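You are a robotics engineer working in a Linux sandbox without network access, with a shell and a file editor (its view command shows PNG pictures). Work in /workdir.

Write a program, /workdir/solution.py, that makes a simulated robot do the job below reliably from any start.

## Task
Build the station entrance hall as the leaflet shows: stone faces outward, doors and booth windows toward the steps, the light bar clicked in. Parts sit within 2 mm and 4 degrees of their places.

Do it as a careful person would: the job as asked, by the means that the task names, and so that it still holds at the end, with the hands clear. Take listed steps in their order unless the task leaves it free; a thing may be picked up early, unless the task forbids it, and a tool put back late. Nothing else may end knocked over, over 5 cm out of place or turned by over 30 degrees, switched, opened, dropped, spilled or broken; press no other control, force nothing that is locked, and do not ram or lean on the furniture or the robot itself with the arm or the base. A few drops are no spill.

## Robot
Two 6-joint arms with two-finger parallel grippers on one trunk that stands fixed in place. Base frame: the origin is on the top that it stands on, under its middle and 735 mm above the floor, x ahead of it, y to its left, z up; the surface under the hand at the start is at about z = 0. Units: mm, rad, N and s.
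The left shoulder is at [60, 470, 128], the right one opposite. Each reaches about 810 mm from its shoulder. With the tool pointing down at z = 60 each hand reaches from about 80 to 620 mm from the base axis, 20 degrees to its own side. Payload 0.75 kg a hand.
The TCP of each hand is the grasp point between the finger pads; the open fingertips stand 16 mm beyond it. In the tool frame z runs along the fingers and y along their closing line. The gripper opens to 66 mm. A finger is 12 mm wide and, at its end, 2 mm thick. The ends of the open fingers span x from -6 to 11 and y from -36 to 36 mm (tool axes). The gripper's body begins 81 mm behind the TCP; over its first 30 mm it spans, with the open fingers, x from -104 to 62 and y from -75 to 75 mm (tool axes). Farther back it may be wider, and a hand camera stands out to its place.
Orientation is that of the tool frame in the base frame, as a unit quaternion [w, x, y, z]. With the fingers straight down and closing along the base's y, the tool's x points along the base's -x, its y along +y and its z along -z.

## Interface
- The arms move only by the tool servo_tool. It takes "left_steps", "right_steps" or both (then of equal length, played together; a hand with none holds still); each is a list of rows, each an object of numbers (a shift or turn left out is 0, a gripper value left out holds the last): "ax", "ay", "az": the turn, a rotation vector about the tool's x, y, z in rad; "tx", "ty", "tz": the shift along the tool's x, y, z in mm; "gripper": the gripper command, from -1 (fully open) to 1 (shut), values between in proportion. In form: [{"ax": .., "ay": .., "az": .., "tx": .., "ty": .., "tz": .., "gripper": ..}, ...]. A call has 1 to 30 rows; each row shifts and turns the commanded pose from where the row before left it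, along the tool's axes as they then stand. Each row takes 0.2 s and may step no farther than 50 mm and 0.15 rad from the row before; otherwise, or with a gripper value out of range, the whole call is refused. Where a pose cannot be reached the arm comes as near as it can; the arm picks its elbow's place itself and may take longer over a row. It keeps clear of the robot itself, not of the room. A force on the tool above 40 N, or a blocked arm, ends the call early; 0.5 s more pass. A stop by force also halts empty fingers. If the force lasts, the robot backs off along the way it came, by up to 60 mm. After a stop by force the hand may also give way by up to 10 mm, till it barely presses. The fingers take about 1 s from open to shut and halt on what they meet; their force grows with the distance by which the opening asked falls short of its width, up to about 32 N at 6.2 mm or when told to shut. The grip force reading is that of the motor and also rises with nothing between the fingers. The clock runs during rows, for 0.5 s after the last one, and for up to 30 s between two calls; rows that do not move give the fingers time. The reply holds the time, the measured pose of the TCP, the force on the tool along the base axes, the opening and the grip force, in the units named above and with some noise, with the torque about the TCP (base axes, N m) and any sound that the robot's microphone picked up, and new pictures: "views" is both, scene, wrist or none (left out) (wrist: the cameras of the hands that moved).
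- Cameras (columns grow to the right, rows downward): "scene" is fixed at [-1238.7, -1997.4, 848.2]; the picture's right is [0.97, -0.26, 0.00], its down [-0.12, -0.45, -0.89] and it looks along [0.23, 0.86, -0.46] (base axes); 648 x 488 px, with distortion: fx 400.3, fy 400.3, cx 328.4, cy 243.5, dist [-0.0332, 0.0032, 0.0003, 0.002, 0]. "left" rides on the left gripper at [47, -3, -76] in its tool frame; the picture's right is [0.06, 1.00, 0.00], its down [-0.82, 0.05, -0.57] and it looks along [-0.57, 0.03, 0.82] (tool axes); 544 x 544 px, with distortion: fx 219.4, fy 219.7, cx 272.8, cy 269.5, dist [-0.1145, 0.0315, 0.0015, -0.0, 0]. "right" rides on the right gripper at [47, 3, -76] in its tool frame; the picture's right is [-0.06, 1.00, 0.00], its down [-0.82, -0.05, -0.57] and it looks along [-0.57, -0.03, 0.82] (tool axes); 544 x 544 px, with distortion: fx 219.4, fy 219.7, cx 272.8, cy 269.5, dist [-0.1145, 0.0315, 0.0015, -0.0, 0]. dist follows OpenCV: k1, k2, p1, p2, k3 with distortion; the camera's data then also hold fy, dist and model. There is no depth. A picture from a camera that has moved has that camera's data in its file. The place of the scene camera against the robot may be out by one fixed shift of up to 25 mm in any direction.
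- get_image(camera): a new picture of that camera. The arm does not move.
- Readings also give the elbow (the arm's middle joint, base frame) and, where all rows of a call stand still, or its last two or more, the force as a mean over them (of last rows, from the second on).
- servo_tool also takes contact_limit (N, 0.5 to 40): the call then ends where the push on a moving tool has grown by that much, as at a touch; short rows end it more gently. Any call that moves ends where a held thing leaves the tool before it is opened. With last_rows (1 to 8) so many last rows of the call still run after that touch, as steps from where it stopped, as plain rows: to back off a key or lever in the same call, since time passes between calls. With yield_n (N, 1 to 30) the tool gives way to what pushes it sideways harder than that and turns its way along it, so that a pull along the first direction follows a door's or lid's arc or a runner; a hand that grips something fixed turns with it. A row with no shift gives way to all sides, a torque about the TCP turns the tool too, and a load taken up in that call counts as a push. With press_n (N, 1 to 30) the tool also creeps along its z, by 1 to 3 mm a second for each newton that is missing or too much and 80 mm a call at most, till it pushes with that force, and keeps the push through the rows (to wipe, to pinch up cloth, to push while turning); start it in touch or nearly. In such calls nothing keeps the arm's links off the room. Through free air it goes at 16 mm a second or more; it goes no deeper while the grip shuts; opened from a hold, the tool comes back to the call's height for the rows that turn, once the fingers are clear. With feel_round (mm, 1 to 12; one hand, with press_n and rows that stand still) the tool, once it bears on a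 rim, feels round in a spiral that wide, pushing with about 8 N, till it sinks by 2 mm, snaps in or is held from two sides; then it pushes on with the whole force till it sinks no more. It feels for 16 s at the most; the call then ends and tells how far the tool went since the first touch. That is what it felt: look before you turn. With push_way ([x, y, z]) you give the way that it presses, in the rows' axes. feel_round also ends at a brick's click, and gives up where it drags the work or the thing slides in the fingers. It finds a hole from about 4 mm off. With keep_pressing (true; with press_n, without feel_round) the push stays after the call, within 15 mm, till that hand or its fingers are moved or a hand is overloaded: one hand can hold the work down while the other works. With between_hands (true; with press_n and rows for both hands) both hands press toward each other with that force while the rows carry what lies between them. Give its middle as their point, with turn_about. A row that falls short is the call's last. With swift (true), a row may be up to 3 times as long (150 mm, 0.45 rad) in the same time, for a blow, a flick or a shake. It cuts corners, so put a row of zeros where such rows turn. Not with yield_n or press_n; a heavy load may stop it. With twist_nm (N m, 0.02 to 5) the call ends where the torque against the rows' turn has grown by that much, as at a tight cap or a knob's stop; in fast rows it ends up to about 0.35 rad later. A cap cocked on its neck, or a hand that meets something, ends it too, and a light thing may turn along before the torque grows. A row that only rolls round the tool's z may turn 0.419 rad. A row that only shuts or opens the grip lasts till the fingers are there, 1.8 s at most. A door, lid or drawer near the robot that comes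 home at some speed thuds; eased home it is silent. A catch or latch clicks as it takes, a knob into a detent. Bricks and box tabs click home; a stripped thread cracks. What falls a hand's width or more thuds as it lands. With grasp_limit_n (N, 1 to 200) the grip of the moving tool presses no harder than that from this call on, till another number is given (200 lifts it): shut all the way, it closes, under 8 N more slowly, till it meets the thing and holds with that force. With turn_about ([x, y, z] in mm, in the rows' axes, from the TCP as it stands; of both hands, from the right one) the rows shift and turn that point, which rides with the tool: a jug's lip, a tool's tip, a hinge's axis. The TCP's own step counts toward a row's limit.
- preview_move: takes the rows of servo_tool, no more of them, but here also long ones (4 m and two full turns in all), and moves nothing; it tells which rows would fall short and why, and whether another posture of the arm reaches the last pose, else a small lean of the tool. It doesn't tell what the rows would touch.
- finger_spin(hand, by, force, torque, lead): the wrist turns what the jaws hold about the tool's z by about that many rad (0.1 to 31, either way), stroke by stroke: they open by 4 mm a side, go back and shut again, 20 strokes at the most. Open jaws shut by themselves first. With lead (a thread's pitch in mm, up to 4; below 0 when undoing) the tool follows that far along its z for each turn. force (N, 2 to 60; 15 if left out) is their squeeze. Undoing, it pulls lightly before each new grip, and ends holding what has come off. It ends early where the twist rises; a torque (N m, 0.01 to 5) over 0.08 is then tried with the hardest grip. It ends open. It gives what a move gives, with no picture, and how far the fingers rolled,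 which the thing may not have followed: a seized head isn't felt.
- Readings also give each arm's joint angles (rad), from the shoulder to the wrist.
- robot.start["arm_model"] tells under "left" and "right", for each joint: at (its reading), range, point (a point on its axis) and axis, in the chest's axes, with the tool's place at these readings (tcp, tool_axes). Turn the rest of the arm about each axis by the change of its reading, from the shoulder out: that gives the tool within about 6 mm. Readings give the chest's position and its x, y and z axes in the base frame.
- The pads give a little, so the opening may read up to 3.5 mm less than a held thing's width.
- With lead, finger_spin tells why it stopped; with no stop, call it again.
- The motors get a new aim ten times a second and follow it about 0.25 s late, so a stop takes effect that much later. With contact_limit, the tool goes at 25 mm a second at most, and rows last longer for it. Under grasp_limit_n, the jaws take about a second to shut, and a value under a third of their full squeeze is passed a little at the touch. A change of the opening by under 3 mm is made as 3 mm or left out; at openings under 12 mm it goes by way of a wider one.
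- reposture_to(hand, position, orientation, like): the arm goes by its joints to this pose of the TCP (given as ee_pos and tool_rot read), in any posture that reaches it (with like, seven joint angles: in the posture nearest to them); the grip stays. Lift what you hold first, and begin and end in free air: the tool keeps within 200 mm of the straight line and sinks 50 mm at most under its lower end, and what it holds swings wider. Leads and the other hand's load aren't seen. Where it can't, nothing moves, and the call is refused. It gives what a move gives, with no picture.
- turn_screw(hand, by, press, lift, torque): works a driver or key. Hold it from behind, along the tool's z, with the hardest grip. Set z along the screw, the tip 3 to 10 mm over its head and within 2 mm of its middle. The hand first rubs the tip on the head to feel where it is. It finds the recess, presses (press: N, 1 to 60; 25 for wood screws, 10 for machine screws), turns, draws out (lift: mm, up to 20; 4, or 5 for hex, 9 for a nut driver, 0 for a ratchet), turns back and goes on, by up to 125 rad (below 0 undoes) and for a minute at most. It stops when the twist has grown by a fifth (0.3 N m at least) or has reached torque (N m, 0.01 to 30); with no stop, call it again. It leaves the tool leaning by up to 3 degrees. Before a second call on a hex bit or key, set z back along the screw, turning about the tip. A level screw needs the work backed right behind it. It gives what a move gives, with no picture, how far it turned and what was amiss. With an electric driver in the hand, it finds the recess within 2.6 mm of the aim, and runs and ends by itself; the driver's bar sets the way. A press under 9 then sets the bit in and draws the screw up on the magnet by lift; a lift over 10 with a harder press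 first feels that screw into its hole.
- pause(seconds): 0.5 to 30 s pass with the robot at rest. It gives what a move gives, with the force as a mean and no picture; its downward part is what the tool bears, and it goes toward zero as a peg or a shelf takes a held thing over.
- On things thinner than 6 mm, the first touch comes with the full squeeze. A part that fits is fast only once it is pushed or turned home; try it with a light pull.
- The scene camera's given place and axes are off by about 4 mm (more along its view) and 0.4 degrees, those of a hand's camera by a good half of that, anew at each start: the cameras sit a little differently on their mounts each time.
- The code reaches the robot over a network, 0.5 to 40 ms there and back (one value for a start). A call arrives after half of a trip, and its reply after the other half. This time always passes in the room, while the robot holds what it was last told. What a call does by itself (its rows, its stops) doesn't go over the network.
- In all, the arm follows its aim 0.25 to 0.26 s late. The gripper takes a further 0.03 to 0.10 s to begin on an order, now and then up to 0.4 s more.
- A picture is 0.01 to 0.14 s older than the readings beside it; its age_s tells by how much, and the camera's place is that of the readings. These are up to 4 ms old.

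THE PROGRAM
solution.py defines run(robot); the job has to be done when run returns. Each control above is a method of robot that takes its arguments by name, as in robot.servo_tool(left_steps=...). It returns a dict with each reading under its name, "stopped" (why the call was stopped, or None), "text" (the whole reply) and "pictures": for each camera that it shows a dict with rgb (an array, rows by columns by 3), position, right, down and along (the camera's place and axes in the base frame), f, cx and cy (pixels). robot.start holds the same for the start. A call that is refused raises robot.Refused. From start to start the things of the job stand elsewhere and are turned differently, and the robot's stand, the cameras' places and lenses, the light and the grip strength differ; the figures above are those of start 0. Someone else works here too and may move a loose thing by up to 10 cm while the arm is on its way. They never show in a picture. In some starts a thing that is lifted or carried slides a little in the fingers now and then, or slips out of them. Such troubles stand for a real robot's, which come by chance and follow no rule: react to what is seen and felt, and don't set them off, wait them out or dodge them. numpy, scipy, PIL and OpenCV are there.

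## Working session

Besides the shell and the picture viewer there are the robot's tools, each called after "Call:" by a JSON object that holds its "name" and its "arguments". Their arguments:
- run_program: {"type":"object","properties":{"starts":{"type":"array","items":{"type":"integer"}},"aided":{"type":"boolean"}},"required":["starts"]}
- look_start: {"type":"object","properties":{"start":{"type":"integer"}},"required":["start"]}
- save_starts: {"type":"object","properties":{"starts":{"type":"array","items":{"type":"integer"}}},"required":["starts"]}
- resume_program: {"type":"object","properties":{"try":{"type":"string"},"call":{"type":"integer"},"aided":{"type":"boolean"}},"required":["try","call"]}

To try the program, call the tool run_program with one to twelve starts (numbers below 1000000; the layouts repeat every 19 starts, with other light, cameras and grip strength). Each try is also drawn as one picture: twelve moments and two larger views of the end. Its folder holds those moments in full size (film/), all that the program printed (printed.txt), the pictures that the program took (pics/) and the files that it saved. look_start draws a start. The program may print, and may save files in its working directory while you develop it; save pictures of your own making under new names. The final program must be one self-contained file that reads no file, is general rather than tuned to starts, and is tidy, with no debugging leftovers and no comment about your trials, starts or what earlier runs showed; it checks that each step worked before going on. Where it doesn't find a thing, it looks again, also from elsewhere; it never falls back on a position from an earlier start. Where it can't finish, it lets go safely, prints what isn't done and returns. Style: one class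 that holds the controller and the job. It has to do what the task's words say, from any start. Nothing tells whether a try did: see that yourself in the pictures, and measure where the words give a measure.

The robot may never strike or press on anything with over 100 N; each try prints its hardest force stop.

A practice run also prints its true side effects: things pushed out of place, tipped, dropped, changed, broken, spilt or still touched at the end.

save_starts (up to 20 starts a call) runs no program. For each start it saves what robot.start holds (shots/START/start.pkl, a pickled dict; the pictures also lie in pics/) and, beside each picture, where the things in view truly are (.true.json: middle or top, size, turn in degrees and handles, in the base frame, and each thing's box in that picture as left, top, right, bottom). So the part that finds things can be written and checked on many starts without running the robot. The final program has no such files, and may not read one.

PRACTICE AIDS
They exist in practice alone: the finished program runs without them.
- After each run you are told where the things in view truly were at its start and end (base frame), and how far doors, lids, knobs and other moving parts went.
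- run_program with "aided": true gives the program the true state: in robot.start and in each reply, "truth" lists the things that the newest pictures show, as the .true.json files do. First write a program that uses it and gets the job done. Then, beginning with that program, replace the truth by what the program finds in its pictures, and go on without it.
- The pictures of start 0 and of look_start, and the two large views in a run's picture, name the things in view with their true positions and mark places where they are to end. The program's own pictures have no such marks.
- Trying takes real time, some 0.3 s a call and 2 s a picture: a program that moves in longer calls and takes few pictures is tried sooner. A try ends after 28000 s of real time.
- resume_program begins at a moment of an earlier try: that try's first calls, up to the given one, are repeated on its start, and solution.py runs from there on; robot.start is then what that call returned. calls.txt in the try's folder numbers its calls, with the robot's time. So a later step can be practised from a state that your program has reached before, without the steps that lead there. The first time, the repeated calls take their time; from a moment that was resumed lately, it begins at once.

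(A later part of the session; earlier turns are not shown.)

```bash
cd /workdir && ls -la . src dev tmp runs
```

```text
.:
total 48
drwxr-xr-x  9 agent agent 4096 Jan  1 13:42 .
drwxr-xr-x 22 root  root  4096 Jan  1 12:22 ..
drwxr-xr-x  3 agent agent 4096 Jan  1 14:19 dev
drwxr-xr-x  2 agent agent 4096 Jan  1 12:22 pics
drwxr-xr-x 15 agent agent 4096 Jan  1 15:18 runs
drwxr-xr-x 21 agent agent 4096 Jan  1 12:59 shots
-rw-r--r--  1 agent agent 2990 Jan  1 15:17 solution.py
drwxr-xr-x  2 agent agent 4096 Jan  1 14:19 src
drwxr-xr-x  3 agent agent 4096 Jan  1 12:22 start0
drwxr-xr-x  2 agent agent 4096 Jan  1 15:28 tmp

dev:
total 44
drwxr-xr-x 3 agent agent 4096 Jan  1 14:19 .
drwxr-xr-x 9 agent agent 4096 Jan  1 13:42 ..
drwxr-xr-x 2 agent agent 4096 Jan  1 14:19 __pycache__
-rw-r--r-- 1 agent agent 3017 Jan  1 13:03 ex.py
-rw-r--r-- 1 agent agent 1703 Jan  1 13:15 geo.py
-rw-r--r-- 1 agent agent 1238 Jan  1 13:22 kin.py
-rw-r--r-- 1 agent agent 7030 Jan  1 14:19 lab.py
-rw-r--r-- 1 agent agent 1584 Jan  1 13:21 parts.py
-rw-r--r-- 1 agent agent 6908 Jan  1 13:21 shapes.py

runs:
total 60
drwxr-xr-x 15 agent agent 4096 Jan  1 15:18 .
drwxr-xr-x  9 agent agent 4096 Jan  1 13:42 ..
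drwxr-xr-x  3 agent agent 4096 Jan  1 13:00 002_start1
drwxr-xr-x  4 agent agent 4096 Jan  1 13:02 003_start0
drwxr-xr-x  4 agent agent 4096 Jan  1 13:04 004_start6
drwxr-xr-x  4 agent agent 4096 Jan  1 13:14 005_start0
drwxr-xr-x  4 agent agent 4096 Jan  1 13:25 006_start10
drwxr-xr-x  4 agent agent 4096 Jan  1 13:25 006_start18
drwxr-xr-x  4 agent agent 4096 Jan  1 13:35 007_start18
drwxr-xr-x  4 agent agent 4096 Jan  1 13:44 008_start10
drwxr-xr-x  4 agent agent 4096 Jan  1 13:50 009_start10
drwxr-xr-x  4 agent agent 4096 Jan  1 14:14 010_start10
drwxr-xr-x  4 agent agent 4096 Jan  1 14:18 011_start10
drwxr-xr-x  4 agent agent 4096 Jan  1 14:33 012_start10
drwxr-xr-x  4 agent agent 4096 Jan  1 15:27 013_start10

src:
total 48
drwxr-xr-x 2 agent agent 4096 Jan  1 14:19 .
drwxr-xr-x 9 agent agent 4096 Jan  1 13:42 ..
-rw-r--r-- 1 agent agent 4416 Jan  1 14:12 a_geometry.py
-rw-r--r-- 1 agent agent 5014 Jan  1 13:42 b_shapes.py
-rw-r--r-- 1 agent agent 2884 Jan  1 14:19 c_parts.py
-rw-r--r-- 1 agent agent 6757 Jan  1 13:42 d_vision.py
-rw-r--r-- 1 agent agent 8362 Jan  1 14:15 e_control.py

tmp:
total 17304
drwxr-xr-x 2 agent agent    4096 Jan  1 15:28 .
drwxr-xr-x 9 agent agent    4096 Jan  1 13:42 ..
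-rw-r--r-- 1 agent agent    2330 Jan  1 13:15 ba.py
-rw-r--r-- 1 agent agent    2394 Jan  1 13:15 ba2.py
-rw-r--r-- 1 agent agent   72548 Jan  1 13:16 ba_004_start6.pkl
-rw-r--r-- 1 agent agent   64403 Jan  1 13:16 ba_005_start0.pkl
-rw-r--r-- 1 agent agent    1422 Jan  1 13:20 bias.py
-rw-r--r-- 1 agent agent    1375 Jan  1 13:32 bl.py
-rw-r--r-- 1 agent agent    1699 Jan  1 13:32 cal.py
-rw-r--r-- 1 agent agent     915 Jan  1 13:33 cal2.py
-rw-r--r-- 1 agent agent     804 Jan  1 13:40 fing.py
-rw-r--r-- 1 agent agent   67170 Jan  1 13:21 fitall.pkl
-rw-r--r-- 1 agent agent    5545 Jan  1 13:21 fitall.py
-rw-r--r-- 1 agent agent     731 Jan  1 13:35 hand.py
-rw-r--r-- 1 agent agent     703 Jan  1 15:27 ins.py
-rw-r--r-- 1 agent agent    1335 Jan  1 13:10 kin0.py
-rw-r--r-- 1 agent agent     773 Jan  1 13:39 kp.py
-rw-r--r-- 1 agent agent     540 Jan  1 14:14 lg.py
-rw-r--r-- 1 agent agent   19067 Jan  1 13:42 lib.py
-rw-r--r-- 1 agent agent    1798 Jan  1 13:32 loc6.py
-rw-r--r-- 1 agent agent   23933 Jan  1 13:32 loc_006_start10.pkl
-rw-r--r-- 1 agent agent   23933 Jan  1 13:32 loc_006_start18.pkl
-rw-r--r-- 1 agent agent 2899737 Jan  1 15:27 m.png
-rw-r--r-- 1 agent agent 2499209 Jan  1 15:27 m1.png
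-rw-r--r-- 1 agent agent 3979185 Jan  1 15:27 m2.png
-rw-r--r-- 1 agent agent     768 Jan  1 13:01 mont.py
-rw-r--r-- 1 agent agent    1058 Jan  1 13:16 or1.py
-rw-r--r-- 1 agent agent    1080 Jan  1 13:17 or2.py
-rw-r--r-- 1 agent agent    1106 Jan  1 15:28 p_bar.pkl
-rw-r--r-- 1 agent agent  364201 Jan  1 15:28 p_bar.png
-rw-r--r-- 1 agent agent    1270 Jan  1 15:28 p_booth.pkl
-rw-r--r-- 1 agent agent  285972 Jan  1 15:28 p_booth.png
-rw-r--r-- 1 agent agent    1106 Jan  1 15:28 p_column.pkl
-rw-r--r-- 1 agent agent  377248 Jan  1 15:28 p_column.png
-rw-r--r-- 1 agent agent     942 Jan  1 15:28 p_dome.pkl
-rw-r--r-- 1 agent agent  143131 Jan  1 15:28 p_dome.png
-rw-r--r-- 1 agent agent    1270 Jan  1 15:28 p_door.pkl
-rw-r--r-- 1 agent agent 1184434 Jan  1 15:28 p_door.png
-rw-r--r-- 1 agent agent    1270 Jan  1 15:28 p_frame.pkl
-rw-r--r-- 1 agent agent 1570698 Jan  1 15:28 p_frame.png
-rw-r--r-- 1 agent agent    1106 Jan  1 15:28 p_roof.pkl
-rw-r--r-- 1 agent agent 1086724 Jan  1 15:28 p_roof.png
-rw-r--r-- 1 agent agent    1270 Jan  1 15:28 p_side.pkl
-rw-r--r-- 1 agent agent  620422 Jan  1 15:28 p_side.png
-rw-r--r-- 1 agent agent    1106 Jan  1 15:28 p_turret.pkl
-rw-r--r-- 1 agent agent  311738 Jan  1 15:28 p_turret.png
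-rw-r--r-- 1 agent agent    1270 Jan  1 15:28 p_window.pkl
-rw-r--r-- 1 agent agent 1207543 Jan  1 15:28 p_window.png
-rw-r--r-- 1 agent agent    6547 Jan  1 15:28 pfit.py
-rw-r--r-- 1 agent agent     863 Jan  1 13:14 show.py
-rw-r--r-- 1 agent agent  462883 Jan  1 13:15 tracks_004_start6.pkl
-rw-r--r-- 1 agent agent  279657 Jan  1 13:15 tracks_005_start0.pkl
```

```bash
cd /workdir && cat src/a_geometry.py src/b_shapes.py src/c_parts.py
```

```text
"""Builds the model station entrance hall with two soft arms and their hand cameras.

The parts are known by their shapes and are found by fitting these shapes to the
pictures. The base plate anchors the frame in which the arms are calibrated.
"""
from itertools import product
from types import SimpleNamespace as Record

import cv2
import numpy as np
from scipy.spatial import ConvexHull
from scipy.spatial.transform import Rotation

# ------------------------------------------------------------------ geometry

DEG = np.pi / 180
X, Y, Z = np.eye(3)


def frame(p=(0, 0, 0), R=np.eye(3)):
    T = np.eye(4)
    T[:3, :3], T[:3, 3] = R, p
    return T


def inverse(T):
    return frame(-T[:3, 3] @ T[:3, :3], T[:3, :3].T)


def carry(T, points):
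    return np.asarray(points) @ T[:3, :3].T + T[:3, 3]


def skew(v):
    return np.array([[0, -v[2], v[1]], [v[2], 0, -v[0]], [-v[1], v[0], 0]])


def spin(v):
    """The rotation matrix of a rotation vector."""
    angle = np.sqrt(np.dot(v, v)) + 1e-12
    K = skew(v) / angle
    return np.eye(3) + np.sin(angle) * K + (1 - np.cos(angle)) * K @ K


def nudge(T, x):
    """T shifted by x[:3] and turned about its own origin by x[3:], in world axes."""
    return frame(T[:3, 3] + x[:3], spin(x[3:]) @ T[:3, :3])


def offset(A, B):
    """The nudge that takes B to A."""
    return np.r_[A[:3, 3] - B[:3, 3], Rotation.from_matrix(A[:3, :3] @ B[:3, :3].T).as_rotvec()]


def shifted(T, v):
    return frame(T[:3, 3] + v, T[:3, :3])


def upright(x, y, z, yaw=0):
    return frame((x, y, z), spin(Z * yaw))


def heading(T):
    return np.arctan2(T[1, 0], T[0, 0])


def tightness(mm, degrees):
    """The information matrix of a pose that is known to within these spreads."""
    return np.diag(np.r_[np.ones(3) / mm, np.ones(3) / degrees / DEG] ** 2)


def downward(yaw, pitch=0):
    """A tool that points down, its camera on the side opposite to yaw, leaning toward yaw."""
    return spin(Z * yaw) @ spin(-Y * pitch) @ np.diag([-1.0, 1, -1])


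# ---------------------------------------------------------------- kinematics

HANDS = ('right', 'left')
SHOULDER = {'left': np.array([60, 470, 128.0]), 'right': np.array([60, -470, 128.0])}
JOINT_SIGNS = {'left': np.array([-1, 1, 1, -1, 1, -1]), 'right': np.ones(6)}
UPPER_ARM, FOREARM, HAND = np.array([59.75, 0, 300.03]), 300.0, 199.73
JOINT_LOW = np.array([-2.6, -1.2, 0.36, -2.9, 0.2, -3.0])
JOINT_HIGH = np.array([2.6, 1.2, 2.9, 2.9, 2.15, 3.0])
LINK_WEIGHTS = (7.8, 8.8, 8.8)
FRICTION_MIDDLE = np.array([0, -0.35, 0.25, 0, 0, 0]) * DEG
FRICTION_BAND = np.array([0.28, 0.65, 0.5, 0.25, 0.25, 0.3]) * DEG


def chain(hand, q):
    """The tool's pose, and a point on and the direction of each joint's axis."""
    R1 = spin(Z * q[0])
    R2 = R1 @ spin(Y * q[1])
    R3 = R2 @ spin(Y * q[2])
    R4 = R3 @ spin(Z * q[3])
    R6 = R4 @ spin(Y * q[4]) @ spin(Z * q[5])
    shoulder = SHOULDER[hand]
    elbow = shoulder + R2 @ UPPER_ARM
    wrist = elbow + R3[:, 2] * FOREARM
    return (frame(wrist + R6[:, 2] * HAND, R6),
            np.array([shoulder, shoulder, elbow, wrist, wrist, wrist]),
            np.array([Z, R1[:, 1], R1[:, 1], R3[:, 2], R4[:, 1], R6[:, 2]]))


def jacobian(points, axes, at):
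    return np.vstack([np.cross(axes, at - points).T, axes.T])


def joints_of(hand, T):
    """The elbow-up joint angles of a tool pose, or None beyond the arm's length."""
    w = T[:3, 3] - HAND * T[:3, 2] - SHOULDER[hand]
    upper, crook = np.linalg.norm(UPPER_ARM), np.arctan2(UPPER_ARM[0], UPPER_ARM[2])
    c = (w @ w - upper ** 2 - FOREARM ** 2) / (2 * upper * FOREARM)
    if abs(c) > 1:
        return None
    bend = np.arccos(c)
    q1 = np.arctan2(w[1], w[0])
    q2 = (np.arctan2(np.hypot(w[0], w[1]), w[2]) - crook
          - np.arctan2(FOREARM * np.sin(bend), upper + FOREARM * c))
    M = (spin(Z * q1) @ spin(Y * (q2 + bend + crook))).T @ T[:3, :3]
    return np.array([q1, q2, bend + crook, np.arctan2(M[1, 2], M[0, 2]),
                     np.arccos(np.clip(M[2, 2], -1, 1)), np.arctan2(M[2, 1], -M[2, 0])])


def gravity_torques(hand, q):
    T, points, axes = chain(hand, q)
    centres = ((points[1] + points[2]) / 2, (points[2] + points[3]) / 2, points[3] + T[:3, 2] * 100)
    levers = np.cross(Z, axes)
    return sum(weight / 1000 * ((points - centre) * levers).sum(1) * (np.arange(6) <= last)
                for weight, centre, last in zip(LINK_WEIGHTS, centres, (1, 2, 5)))


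# -------------------------------------------------------------------- shapes

(ANY, HIDDEN, MAT, TABLE, PLY, PAVING, PIT, STONE, WHITE, CREAM, SAND, SLATE, BROWN, GREEN, TEAL,
 GLASS, LED, ORANGE, DARK, RED) = range(20)
COLOURS = np.array([
    (0, 0, 0), (0, 0, 0), (70, 108, 92), (185, 170, 130), (165, 145, 100), (160, 166, 160),
    (85, 90, 88), (170, 175, 160), (200, 208, 198), (200, 200, 165), (190, 185, 125),
    (85, 98, 100), (105, 70, 52), (35, 75, 40), (75, 145, 115), (25, 32, 36), (250, 252, 250),
    (240, 190, 120), (40, 42, 42), (120, 45, 25)], float)


def box(xs, ys, zs, stuff):
    return np.array(list(product(xs, ys, zs)), float), stuff


def block(w, d, z0, z1, stuff, x=0, y=0):
    return box((x - w / 2, x + w / 2), (y - d / 2, y + d / 2), (z0, z1), stuff)


def lathe(rings, stuff, n=16):
    a = (np.arange(n) + 0.5) * 2 * np.pi / n
    return np.vstack([np.c_[r * np.cos(a), r * np.sin(a), np.full(n, z)] for r, z in rings]), stuff


def slab(w, d, z0, z1, stuff, holes):
    """A plate with holes (w, d, x, y), cut into boxes."""
    ys = sorted({-d / 2, d / 2} | {y + s * hd / 2 for _, hd, _, y in holes for s in (-1, 1)})
    boxes = []
    for y0, y1 in zip(ys, ys[1:]):
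        cuts = [x + s * hw / 2 for hw, hd, x, y in holes for s in (-1, 1)
                if abs((y0 + y1) / 2 - y) < hd / 2]
        xs = [-w / 2] + sorted(cuts) + [w / 2]
        boxes += [box(span, (y0, y1), (z0, z1), stuff) for span in zip(xs[::2], xs[1::2])]
    return boxes


def shape(solids, step=2.5):
    """A union of convex solids, with points along the edges that lie in the open."""
    planes, starts, stuffs, rows = [], [], [], []
    for corners, stuff in solids:
        hull = ConvexHull(corners)
        faces, face_of = np.unique(hull.equations.round(5), axis=0, return_inverse=True)
        starts.append(len(planes))
        planes += list(faces)
        stuffs += [stuff] * len(faces)
        for i, k in product(range(len(face_of)), range(3)):
            j = hull.neighbors[i, k]
            if i < j and face_of[i] != face_of[j]:
                a, b = corners[np.delete(hull.simplices[i], k)]
                length = np.linalg.norm(b - a)
                n = max(1, int(length / step))
                rows += [np.r_[a + t * (b - a), (b - a) / length, faces[face_of[i], :3],
                               faces[face_of[j], :3]] for t in (np.arange(n) + 0.5) / n]
    corners = np.vstack([c for c, _ in solids])
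    s = Record(planes=np.array(planes, np.float32), starts=np.array(starts), stuffs=np.array(stuffs),
               owner=np.repeat(np.arange(len(starts)), np.diff(np.r_[starts, len(planes)])),
               corners=corners, low=corners.min(0), high=corners.max(0))
    s.middle = (s.low + s.high) / 2
    p, along, n1, n2 = np.split(np.array(rows), 4, 1)
    free = (gap(s, p + 0.15 * (n1 - 0.6 * n2)) > 0) | (gap(s, p + 0.15 * (n2 - 0.6 * n1)) > 0)
    s.points, s.along, s.n1, s.n2 = p[free], along[free], n1[free], n2[free]
    return s


def gap(s, points):
    """A lower bound of each point's distance from the shape; below 0 inside it."""
    heights = points.astype(np.float32) @ s.planes[:, :3].T + s.planes[:, 3]
    return np.maximum.reduceat(heights, s.starts, 1).min(1)


def cast(bodies, origin, rays):
    """For each unit ray the distance, index, stuff and normal of the body that it meets."""
    n = len(rays)
    reach, who, stuff, normal = np.full(n, np.inf), np.full(n, -1), np.zeros(n, int), np.zeros((n, 3))
    for i, body in enumerate(bodies):
        s, R = body.shape, body.T[:3, :3]
        o, d = (origin - body.T[:3, 3]) @ R, rays @ R + 1e-9
        a, b = (s.low - o) / d, (s.high - o) / d
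        near, far = np.minimum(a, b).max(1), np.maximum(a, b).min(1)
        hits = np.flatnonzero((near <= far) & (far > 0) & (near < reach))
        batch = 1000000 // len(s.planes)
        for k in (hits[j:j + batch] for j in range(0, len(hits), batch)):
            slope = d[k].astype(np.float32) @ s.planes[:, :3].T + 1e-12
            t = -(s.planes[:, :3] @ o + s.planes[:, 3]).astype(np.float32) / slope
            enter = np.where(slope < 0, t, -np.inf)
            inward = np.maximum.reduceat(enter, s.starts, 1)
            outward = np.minimum.reduceat(np.where(slope > 0, t, np.inf), s.starts, 1)
            inward[(inward > outward) | (inward <= 0)] = np.inf
            face = np.where(s.owner == inward.argmin(1)[:, None], enter, -np.inf).argmax(1)
            nearer = inward.min(1) < reach[k]
            k, face = k[nearer], face[nearer]
            reach[k], who[k], stuff[k] = inward.min(1)[nearer], i, s.stuffs[face]
            normal[k] = s.planes[face, :3] @ R.T
    return reach, who, stuff, normal


def shade(stuff, normal):
    return COLOURS[stuff] * (0.55 + 0.45 * np.clip(normal[:, 2], -0.4, 1))[:, None]


def body(form, T, info=None, **more):
    """A shape in the world; with info, a fit may move it about the pose that it has now."""
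    return Record(shape=form, T=T, prior=T, info=info, **more)


# ------------------------------------------------------------ kit and hands
# A part's frame: origin in the middle of its foot, x along it, front toward -y.

MAT_TOP, PLATE_TOP, SOCKET_DEPTH, PLAY = 9.0, 21.0, 5.0, 0.4
COLUMN_XS = [(k - 2.5) * 32.12 for k in range(6)]
SOCKETS = ([(174, 14, 0, 50.1), (174, 14, 0, -14.2), (30, 18, 0, 30)]
           + [(12, 46, s * 80.3, 18) for s in (-1, 1)] + [(36, 14, s * 44.1, 18) for s in (-1, 1)]
           + [(16, 16, x, -48.3) for x in COLUMN_XS])


def gable(w, d, z0, eave, ridge, stuff):
    outline = ((-w / 2, z0), (w / 2, z0), (-w / 2, eave), (w / 2, eave), (0, ridge))
    return np.array([(x, y, z) for y in (-d / 2, d / 2) for x, z in outline], float), stuff


PLATE = shape(slab(189, 127, -SOCKET_DEPTH, 0, PAVING,
                   [(w + 2 * PLAY, d + 2 * PLAY, x, y) for w, d, x, y in SOCKETS])
              + [block(189, 127, MAT_TOP - PLATE_TOP, -SOCKET_DEPTH, PIT)])
COLUMN = shape([block(16, 16, 0, 8, SAND), lathe([(6, 8), (5.5, 97)], SAND),
                block(14.7, 14.7, 97, 100, SAND), lathe([(2, 100), (2, 105), (1, 106)], SAND, 8)])
WALL = shape([block(174, 14, 0, 7.5, STONE), block(150, 6, 7.5, 100, STONE)]
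             + [block(14, 14, 7.5, 100, STONE, x=s * 80) for s in (-1, 1)])
SIDE = shape([block(46, 12, 0, 7.5, STONE), block(46, 6, 7.5, 100, STONE)])
FRAME = shape(slab(187, 125, 17.7, 22.4, WHITE, [(180, 118, 0, 0)])
              + slab(178, 115, 0, 17.7, STONE, [(146.6, 49, 0, 18.5), (146.6, 15.3, 0, -30)]))
ROOF = shape([gable(179, 117, 0, 6, 30, SLATE), block(32, 32, 20, 39.5, STONE)]
             + slab(32, 32, 39.5, 43.5, STONE, [(25, 25, 0, 0)]))
TURRET = shape([block(24, 24, 0, 34, STONE), block(28, 28, 34, 37, WHITE),
                lathe([(3, 37), (3, 43), (2, 44)], STONE, 8)])
DOME = shape([lathe([(12, 0), (12, 12), (11, 16.6), (8.5, 20.5), (4.6, 23), (1.5, 24)], TEAL),
              lathe([(1.5, 24), (0.3, 30)], TEAL, 6)])
BOOTH = shape([block(30, 18, 0, 33, GREEN), block(32, 20, 33, 35.6, WHITE)])
BENCH = shape([block(36, 14, 0, 5.5, PIT), block(36, 12, 5.5, 10, BROWN), block(36, 3, 10, 17, BROWN)])
BAR = shape([block(140, 12, 0, 8, LED)])


def taper(sections, stuff):
    return np.array([(x, y, z) for z, xs, ys in sections for x in xs for y in ys], float), stuff


FINGERS = [shape([taper([(z, xs, np.multiply(ys, side)) for z, xs, ys in (
    (17, (-4, 8), (0, 2.5)), (-10, (-12, 16), (0, 11)), (-40, (-23, 26), (3, 28)),
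    (-80, (-28, 30), (5, 31)))], HIDDEN)], 5) for side in (-1, 1)]
PALM = shape([box((-28, 28), (-75, 75), (-115, -72), HIDDEN),
              box((-104, -28), (-22, 22), (-130, -81), HIDDEN),
              box((-35, 35), (-35, 35), (-230, -115), HIDDEN)], 8)


def hand_bodies(T, opening):
    return [body(PALM, T)] + [body(finger, T @ frame(Y * side * opening / 2))
                              for finger, side in zip(FINGERS, (-1, 1))]
```

```bash
cd /workdir && cat src/d_vision.py src/e_control.py
```

```text
# -------------------------------------------------------------------- vision

EDGE_NOISE = 0.7


def project(lens, points):
    """The pixels of points given in the camera's frame."""
    fx, fy, cx, cy, k1, k2, p1, p2 = lens
    z = np.maximum(points[..., 2], 1e-3)
    x, y = points[..., 0] / z, points[..., 1] / z
    r = np.minimum(x * x + y * y, 9)
    g = 1 + r * (k1 + k2 * r)
    return np.stack([fx * (x * g + 2 * p1 * x * y + p2 * (r + 2 * x * x)) + cx,
                     fy * (y * g + p1 * (r + 2 * y * y) + 2 * p2 * x * y) + cy], -1)


def rays_of(lens, pixels):
    rays = np.concatenate([(pixels - lens[2:4]) / lens[:2], np.ones_like(pixels[..., :1])], -1)
    for _ in range(20):
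        rays[..., :2] -= 0.9 * (project(lens, rays) - pixels) / lens[:2]
    return rays / np.linalg.norm(rays, axis=-1, keepdims=True)


def pick(image, pixels):
    pixels = pixels.astype(np.float32)
    return cv2.remap(image, pixels[..., 0], pixels[..., 1], cv2.INTER_CUBIC,
                     borderMode=cv2.BORDER_REPLICATE)


def outline(view, thing, others):
    """The edge points of a body that should show in a view, with their expected contrast."""
    s, M = thing.shape, inverse(view.T) @ thing.T
    P = carry(M, s.points)
    front1, front2 = (((n @ M[:3, :3].T) * P).sum(1) < 0 for n in (s.n1, s.n2))
    uv = project(view.lens, P)
    k = np.flatnonzero(((front1 != front2) | (front1 & ((s.n1 * s.n2).sum(1) < 0.8))) & (P[:, 2] > 10)
                       & (uv.min(1) > 5) & (uv[:, 0] < view.image.shape[1] - 6) & (uv[:, 1] < 440))
    P, uv, along = P[k], uv[k], s.along[k] @ M[:3, :3].T
    tangent = project(view.lens, P + 0.2 * along) - uv
    length = np.linalg.norm(tangent, axis=1) + 1e-9
    normal = tangent[:, ::-1] * (-1, 1) / length[:, None]
    side = np.cross(P, along)
    side /= np.linalg.norm(side, axis=1, keepdims=True) + 1e-9
    rate = ((project(view.lens, P + 0.2 * side) - uv) * normal).sum(1, keepdims=True) / 0.2 + 1e-9
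    probes = np.vstack([P + side / rate * d for d in (-1, 1, 0, -4, 4)])
    distance = np.linalg.norm(probes, axis=1)
    bodies = [thing] + [b for b in others if b is not thing] + view.screens
    hit = cast(bodies, view.T[:3, 3], probes / distance[:, None] @ view.T[:3, :3].T)
    reach, who, stuff, distance = (a.reshape(5, -1) for a in (*hit[:3], distance))
    colour = shade(hit[2], hit[3]).reshape(5, len(k), 3)
    contrast = colour[1] - colour[0]
    ok = ((reach[2] > distance[2] - 0.6) & (stuff != HIDDEN).all(0) & (who[:2] == 0).any(0)
          & (length * P[:, 2] > 0.05 * view.lens[0]) & (np.abs(contrast).max(1) > 12)
          & ((who[:2] == 0) | (reach[:2] > distance[2] - 1.5)).all(0))
    contrast *= (stuff[:2] != ANY).all(0)[:, None]
    return Record(view=view, thing=thing, index=k[ok], points=s.points[k[ok]], uv=uv[ok],
                  normal=normal[ok], contrast=contrast[ok], gain=(side * rate)[ok], depth=P[ok, 2])


def find_edges(line, reach, count=4):
    """Adds to an outline the offsets and strengths of the edges found across it."""
    steps = np.arange(-reach - 1.5, reach + 1.6, 0.5)
    across = line.uv[:, None] + steps[:, None] * line.normal[:, None]
    tangent = line.normal[:, None, ::-1] * (1, -1)
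    profile = sum(pick(line.view.image, across + s * tangent) for s in (-1, 0, 1)) / 3
    light = (np.maximum(profile, 0) / 255) ** 2.2
    after, before = light[:, 3:] + light[:, 2:-1], light[:, 1:-2] + light[:, :-3]
    size = np.linalg.norm(line.contrast, axis=1, keepdims=True)
    slope = np.where(size > 45, np.einsum('nkc,nc->nk', after - before, line.contrast / (size + 1e-9)),
                     np.linalg.norm(after - before, axis=2))
    a, b, c = slope[:, :-2], slope[:, 1:-1], slope[:, 2:]
    strength = b * 58 * ((after + before).mean(2)[:, 1:-1] / 4 + 0.004) ** -0.545
    strength *= (b > a) & (b >= c) & (strength > 5)
    place = steps[2:-3] + 0.25 + 0.25 * np.clip((a - c) / np.minimum(a - 2 * b + c, -1e-6), -2, 2)
    best = np.argsort(-strength, 1)[:, :count]
    line.offsets = np.take_along_axis(place, best, 1)
    line.strengths = np.minimum(np.abs(np.take_along_axis(strength, best, 1)), 60) ** 1.5
    return line


def agreement(line, M, sigma):
    """Each outline point's miss in pixels and its weight, with the body at M in the camera."""
    P = carry(M, line.points)
    miss = line.offsets - ((line.gain * P).sum(1) * line.depth / P[:, 2])[:, None]
    weight = line.strengths * np.exp(-0.5 * (miss / sigma) ** 2)
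    total = weight.sum(1)
    return (weight * miss).sum(1) / (total + 1e-9), total / (total + 40)


def fit(views, things, others, stages):
    """Moves the views, and the things that are free, till outlines and pictures agree.

    Each stage is a search width and the falling tolerances, in pixels. Each thing gets the
    count of its outline points and the share of them that were found; returns the covariance.
    """
    free = [item for item in views + things if item.info is not None]
    slot = {id(item): slice(6 * i, 6 * i + 6) for i, item in enumerate(free)}
    for reach, sigmas in stages:
        lines = [outline(view, thing, things + others) for view in views for thing in things]
        lines = [find_edges(line, reach) for line in lines if len(line.uv)]
        for sigma in sigmas:
            H, pull = np.zeros((6 * len(free),) * 2), np.zeros(6 * len(free))
            for item in free:
                H[slot[id(item)], slot[id(item)]] = item.info
                pull[slot[id(item)]] = item.info @ offset(item.prior, item.T)
            for line in lines:
                line.miss, line.weight = agreement(line, inverse(line.view.T) @ line.thing.T, sigma)
                P, g = carry(line.thing.T, line.points), line.gain @ line.view.T[:3, :3].T
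                J = np.zeros((len(P), len(pull)))
                for item, sign in ((line.thing, 1), (line.view, -1)):
                    if item.info is not None:
                        J[:, slot[id(item)]] = sign * np.c_[g, np.cross(P - item.T[:3, 3], g)]
                weighted = J.T * line.weight / max(EDGE_NOISE, sigma) ** 2
                H += weighted @ J
                pull += weighted @ line.miss
            step = np.linalg.solve(H, pull)
            for item in free:
                item.T = nudge(item.T, step[slot[id(item)]])
    spread = np.linalg.inv(H)
    for item in views + things:
        weights = np.concatenate([[]] + [l.weight for l in lines if item is l.thing or item is l.view])
        item.count, item.share = len(weights), weights.sum() / max(len(weights), 1)
        item.spread = spread[slot[id(item)], slot[id(item)]] if item.info is not None else None
    return lines


FINE = [(3, (1.2, 0.8, 0.7))]
NEAR = [(6, (3, 2, 1.5))] + FINE
FAR = [(12, (6, 5, 4, 3))] + NEAR


# ---------------------------------------------------------------- controller

# Spreads of an arm's errors: joint zeros, sag per N m, the shoulder's pose, the camera's mount.
ERROR_SPREADS = np.r_[[3 * DEG] * 6, [0.3 * DEG] * 6, 10, 10, 4, 0.4 * DEG, 0.4 * DEG, 2 * DEG,
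                      [2.5] * 3, [0.3 * DEG] * 3]
MODEL_NOISE = np.linalg.inv(tightness(0.25, 0.06))


class Trouble(Exception):
    """A step did not work."""


class Builder:
    """Drives the robot and builds the hall."""

    def __init__(self, robot):
        self.robot = robot
        self.arms = [Record(name=name, aim=None, errors=np.zeros(24), fixes=[], held=None,
                            doubt=np.diag(ERROR_SPREADS ** 2))
                     for name in HANDS]
        self.right, self.left = self.arms
        self.read(robot.start)
        for arm in self.arms:
            picture = robot.start['pictures'][arm.name]
            u, _, v = np.linalg.svd(np.c_[picture['right'], picture['down'], picture['along']])
            arm.mount = inverse(chain(arm.name, arm.q)[0]) @ frame(picture['position'], u @ v)
            arm.lens = np.r_[picture['f'], picture['fy'], picture['cx'], picture['cy'], picture['dist'][:4]]
        self.ground = []
        self.fixed = []

    # ---- readings and calibration

    def read(self, reply):
        """Takes in a reply; the joint angles are sharpened by the pose that comes with them."""
        self.reply = reply
        for arm in self.arms:
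            q = np.delete(reply[arm.name + '_joint angles'], 2) * JOINT_SIGNS[arm.name]
            turn = Rotation.from_quat(np.roll(reply[arm.name + '_tool_rot'], -1)).as_matrix()
            T, points, axes = chain(arm.name, q)
            J = jacobian(points, axes, T[:3, 3])
            weighted = J.T @ tightness(0.08, 0.05)
            miss = offset(frame(reply[arm.name + '_ee_pos'], turn), T)
            arm.q = q + np.linalg.solve(weighted @ J + np.eye(6) / 0.0004 ** 2, weighted @ miss)
            arm.aim = arm.q if arm.aim is None else arm.aim
            arm.opening = reply[arm.name + '_grip_width']
            arm.force = np.array(reply[arm.name + '_contact_force'])

    def shoulder_error(self, arm):
        return nudge(frame(SHOULDER[arm.name]), arm.errors[12:18]) @ frame(-SHOULDER[arm.name])

    def joint_error(self, arm, q):
        return arm.errors[:6] + arm.errors[6:12] * gravity_torques(arm.name, q)

    def tool(self, arm, q=None):
        """Where the tool truly is at these joint readings."""
        q = arm.q if q is None else q
        return self.shoulder_error(arm) @ chain(arm.name, q + self.joint_error(arm, q))[0]

    def eye(self, arm):
        """The camera's pose in the tool's frame."""
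        return nudge(arm.mount, arm.errors[18:])

    def readings_for(self, arm, T):
        """The joint readings at which the tool is truly at T, or None out of range."""
        q = joints_of(arm.name, inverse(self.shoulder_error(arm)) @ T)
        if q is None:
            return None
        q = q - self.joint_error(arm, q - self.joint_error(arm, q))
        q[5] = (q[5] + np.pi) % (2 * np.pi) - np.pi
        return q if ((q > JOINT_LOW) & (q < JOINT_HIGH)).all() else None

    def camera(self, arm, q):
        """The camera's pose at these readings and how it depends on the arm's errors."""
        B = self.shoulder_error(arm)
        T, points, axes = chain(arm.name, q + self.joint_error(arm, q))
        T = B @ T
        C = T @ self.eye(arm)
        J = jacobian(carry(B, points), axes @ B[:3, :3].T, C[:3, 3])
        base = np.eye(6)
        base[:3, 3:] = -skew(C[:3, 3] - SHOULDER[arm.name])
        return C, np.hstack([J, J * gravity_torques(arm.name, q), base, np.kron(np.eye(2), T[:3, :3])])

    def learn(self, view):
        """Refits the arm's errors, given one more view whose true pose has been found."""
        arm = view.arm
        seen = np.linalg.inv(view.spread) - view.info
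        place = nudge(view.T, np.linalg.solve(seen + 1e-4 * np.eye(6), view.info @ offset(view.T, view.prior)))
        arm.fixes.append((view.q, place, np.linalg.solve(np.eye(6) + seen @ MODEL_NOISE, seen)))
        for _ in range(3 if len(arm.fixes) < 6 else 1):
            H, pull = np.diag(ERROR_SPREADS ** -2.0), -arm.errors / ERROR_SPREADS ** 2
            for q, T, info in arm.fixes:
                C, J = self.camera(arm, q)
                miss = offset(T, C)
                weighted = J.T @ info / (1 + (miss @ info @ miss / 60) * (len(arm.fixes) > 6))
                H, pull = H + weighted @ J, pull + weighted @ miss
            arm.doubt = np.linalg.inv(H)
            arm.errors = arm.errors + arm.doubt @ pull

    def snap(self, arm):
        picture = self.robot.get_image(camera=arm.name)['pictures'][arm.name]
        C, J = self.camera(arm, arm.q)
        screens = [b for other in self.arms for b in hand_bodies(self.tool(other), other.opening)]
        return Record(arm=arm, q=arm.q, image=picture['rgb'].astype(np.float32), lens=arm.lens, T=C,
                      prior=C, info=np.linalg.inv(J @ arm.doubt @ J.T + MODEL_NOISE), screens=screens)

    # ---- motion

    def send(self, arm, aims, rest=0, **options):
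        """Plays joint aims as rows; returns why the robot stopped early, if it did."""
        rows, T = [], chain(arm.name, arm.aim)[0]
        for aim in aims:
            goal = chain(arm.name, aim)[0]
            way = offset(goal, T)
            n = int(max(np.linalg.norm(way[:3]) / 48, np.linalg.norm(way[3:]) / 0.145)) + 1
            for _ in range(n):
                row = np.r_[way[:3] @ T[:3, :3], way[3:] @ T[:3, :3]] / n
                rows.append(dict(zip(('tx', 'ty', 'tz', 'ax', 'ay', 'az'), row.tolist())))
                T = nudge(T, way / n)
        rows += [{'tz': 0.0}] * rest
        for i in range(0, len(rows), 30):
            self.read(self.robot.servo_tool(**{arm.name + '_steps': rows[i:i + 30]}, **options))
            if 'out of reach' in self.reply['text']:
                arm.aim = arm.q + FRICTION_MIDDLE
                raise Trouble('the arm fell short')
            if self.reply['stopped']:
                break
        arm.aim = aims[-1] if len(aims) else arm.aim
        return self.reply['stopped']

    def follow(self, arm, path, rest=0, **options):
        """Leads the joints along a path of readings, each ahead by the lag that friction causes."""
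        aims, at, aim, lead = [], arm.q, arm.aim, arm.aim - arm.q
        for q in path:
            moves = np.abs(q - at) > 0.05 * DEG
            lead = np.where(moves, FRICTION_MIDDLE + np.sign(q - at) * FRICTION_BAND, lead)
            aim, at = np.where(moves, q + lead, aim), np.where(moves, q, at)
            aims.append(aim)
        stopped = self.send(arm, aims, rest, **options)
        if stopped:
            arm.aim = arm.q + FRICTION_MIDDLE
        else:
            lag = arm.aim - arm.q
            lag = np.where(moves, lag + 0.6 * (lead - lag), lag)
            arm.aim = arm.q + np.clip(lag, FRICTION_MIDDLE - 1.3 * FRICTION_BAND,
                                      FRICTION_MIDDLE + 1.3 * FRICTION_BAND)
        return stopped

    def straight(self, arm, start, goal, step=30):
        """The readings along a straight way of the tool, or None where they leave the range."""
        way = offset(goal, start)
        n = int(max(np.linalg.norm(way[:3]) / step, np.linalg.norm(way[3:]) / (step * 0.004))) + 1
        path = [self.readings_for(arm, nudge(start, way * (i + 1) / n)) for i in range(n)]
        return None if any(q is None for q in path) else path

    def glide(self, arm, goal, step=30, **options):
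        path = self.straight(arm, self.tool(arm), goal, step)
        if path is None:
            raise Trouble('a pose is out of reach')
        return self.follow(arm, path, **options)

    def swing(self, arm, goal, **options):
        q = self.readings_for(arm, goal)
        if q is None:
            raise Trouble('a pose is out of reach')
        n = int(max(np.abs(q - arm.q).max() / 0.13, np.linalg.norm(offset(goal, self.tool(arm))[:3]) / 35)) + 1
        return self.follow(arm, list(np.linspace(arm.q, q, n + 1)[1:]), **options)

    def grip(self, arm, opening, **options):
        order = float(np.clip(1 - opening / 33, -1, 1))
        self.read(self.robot.servo_tool(**{arm.name + '_steps': [{'gripper': order}]}, **options))
```

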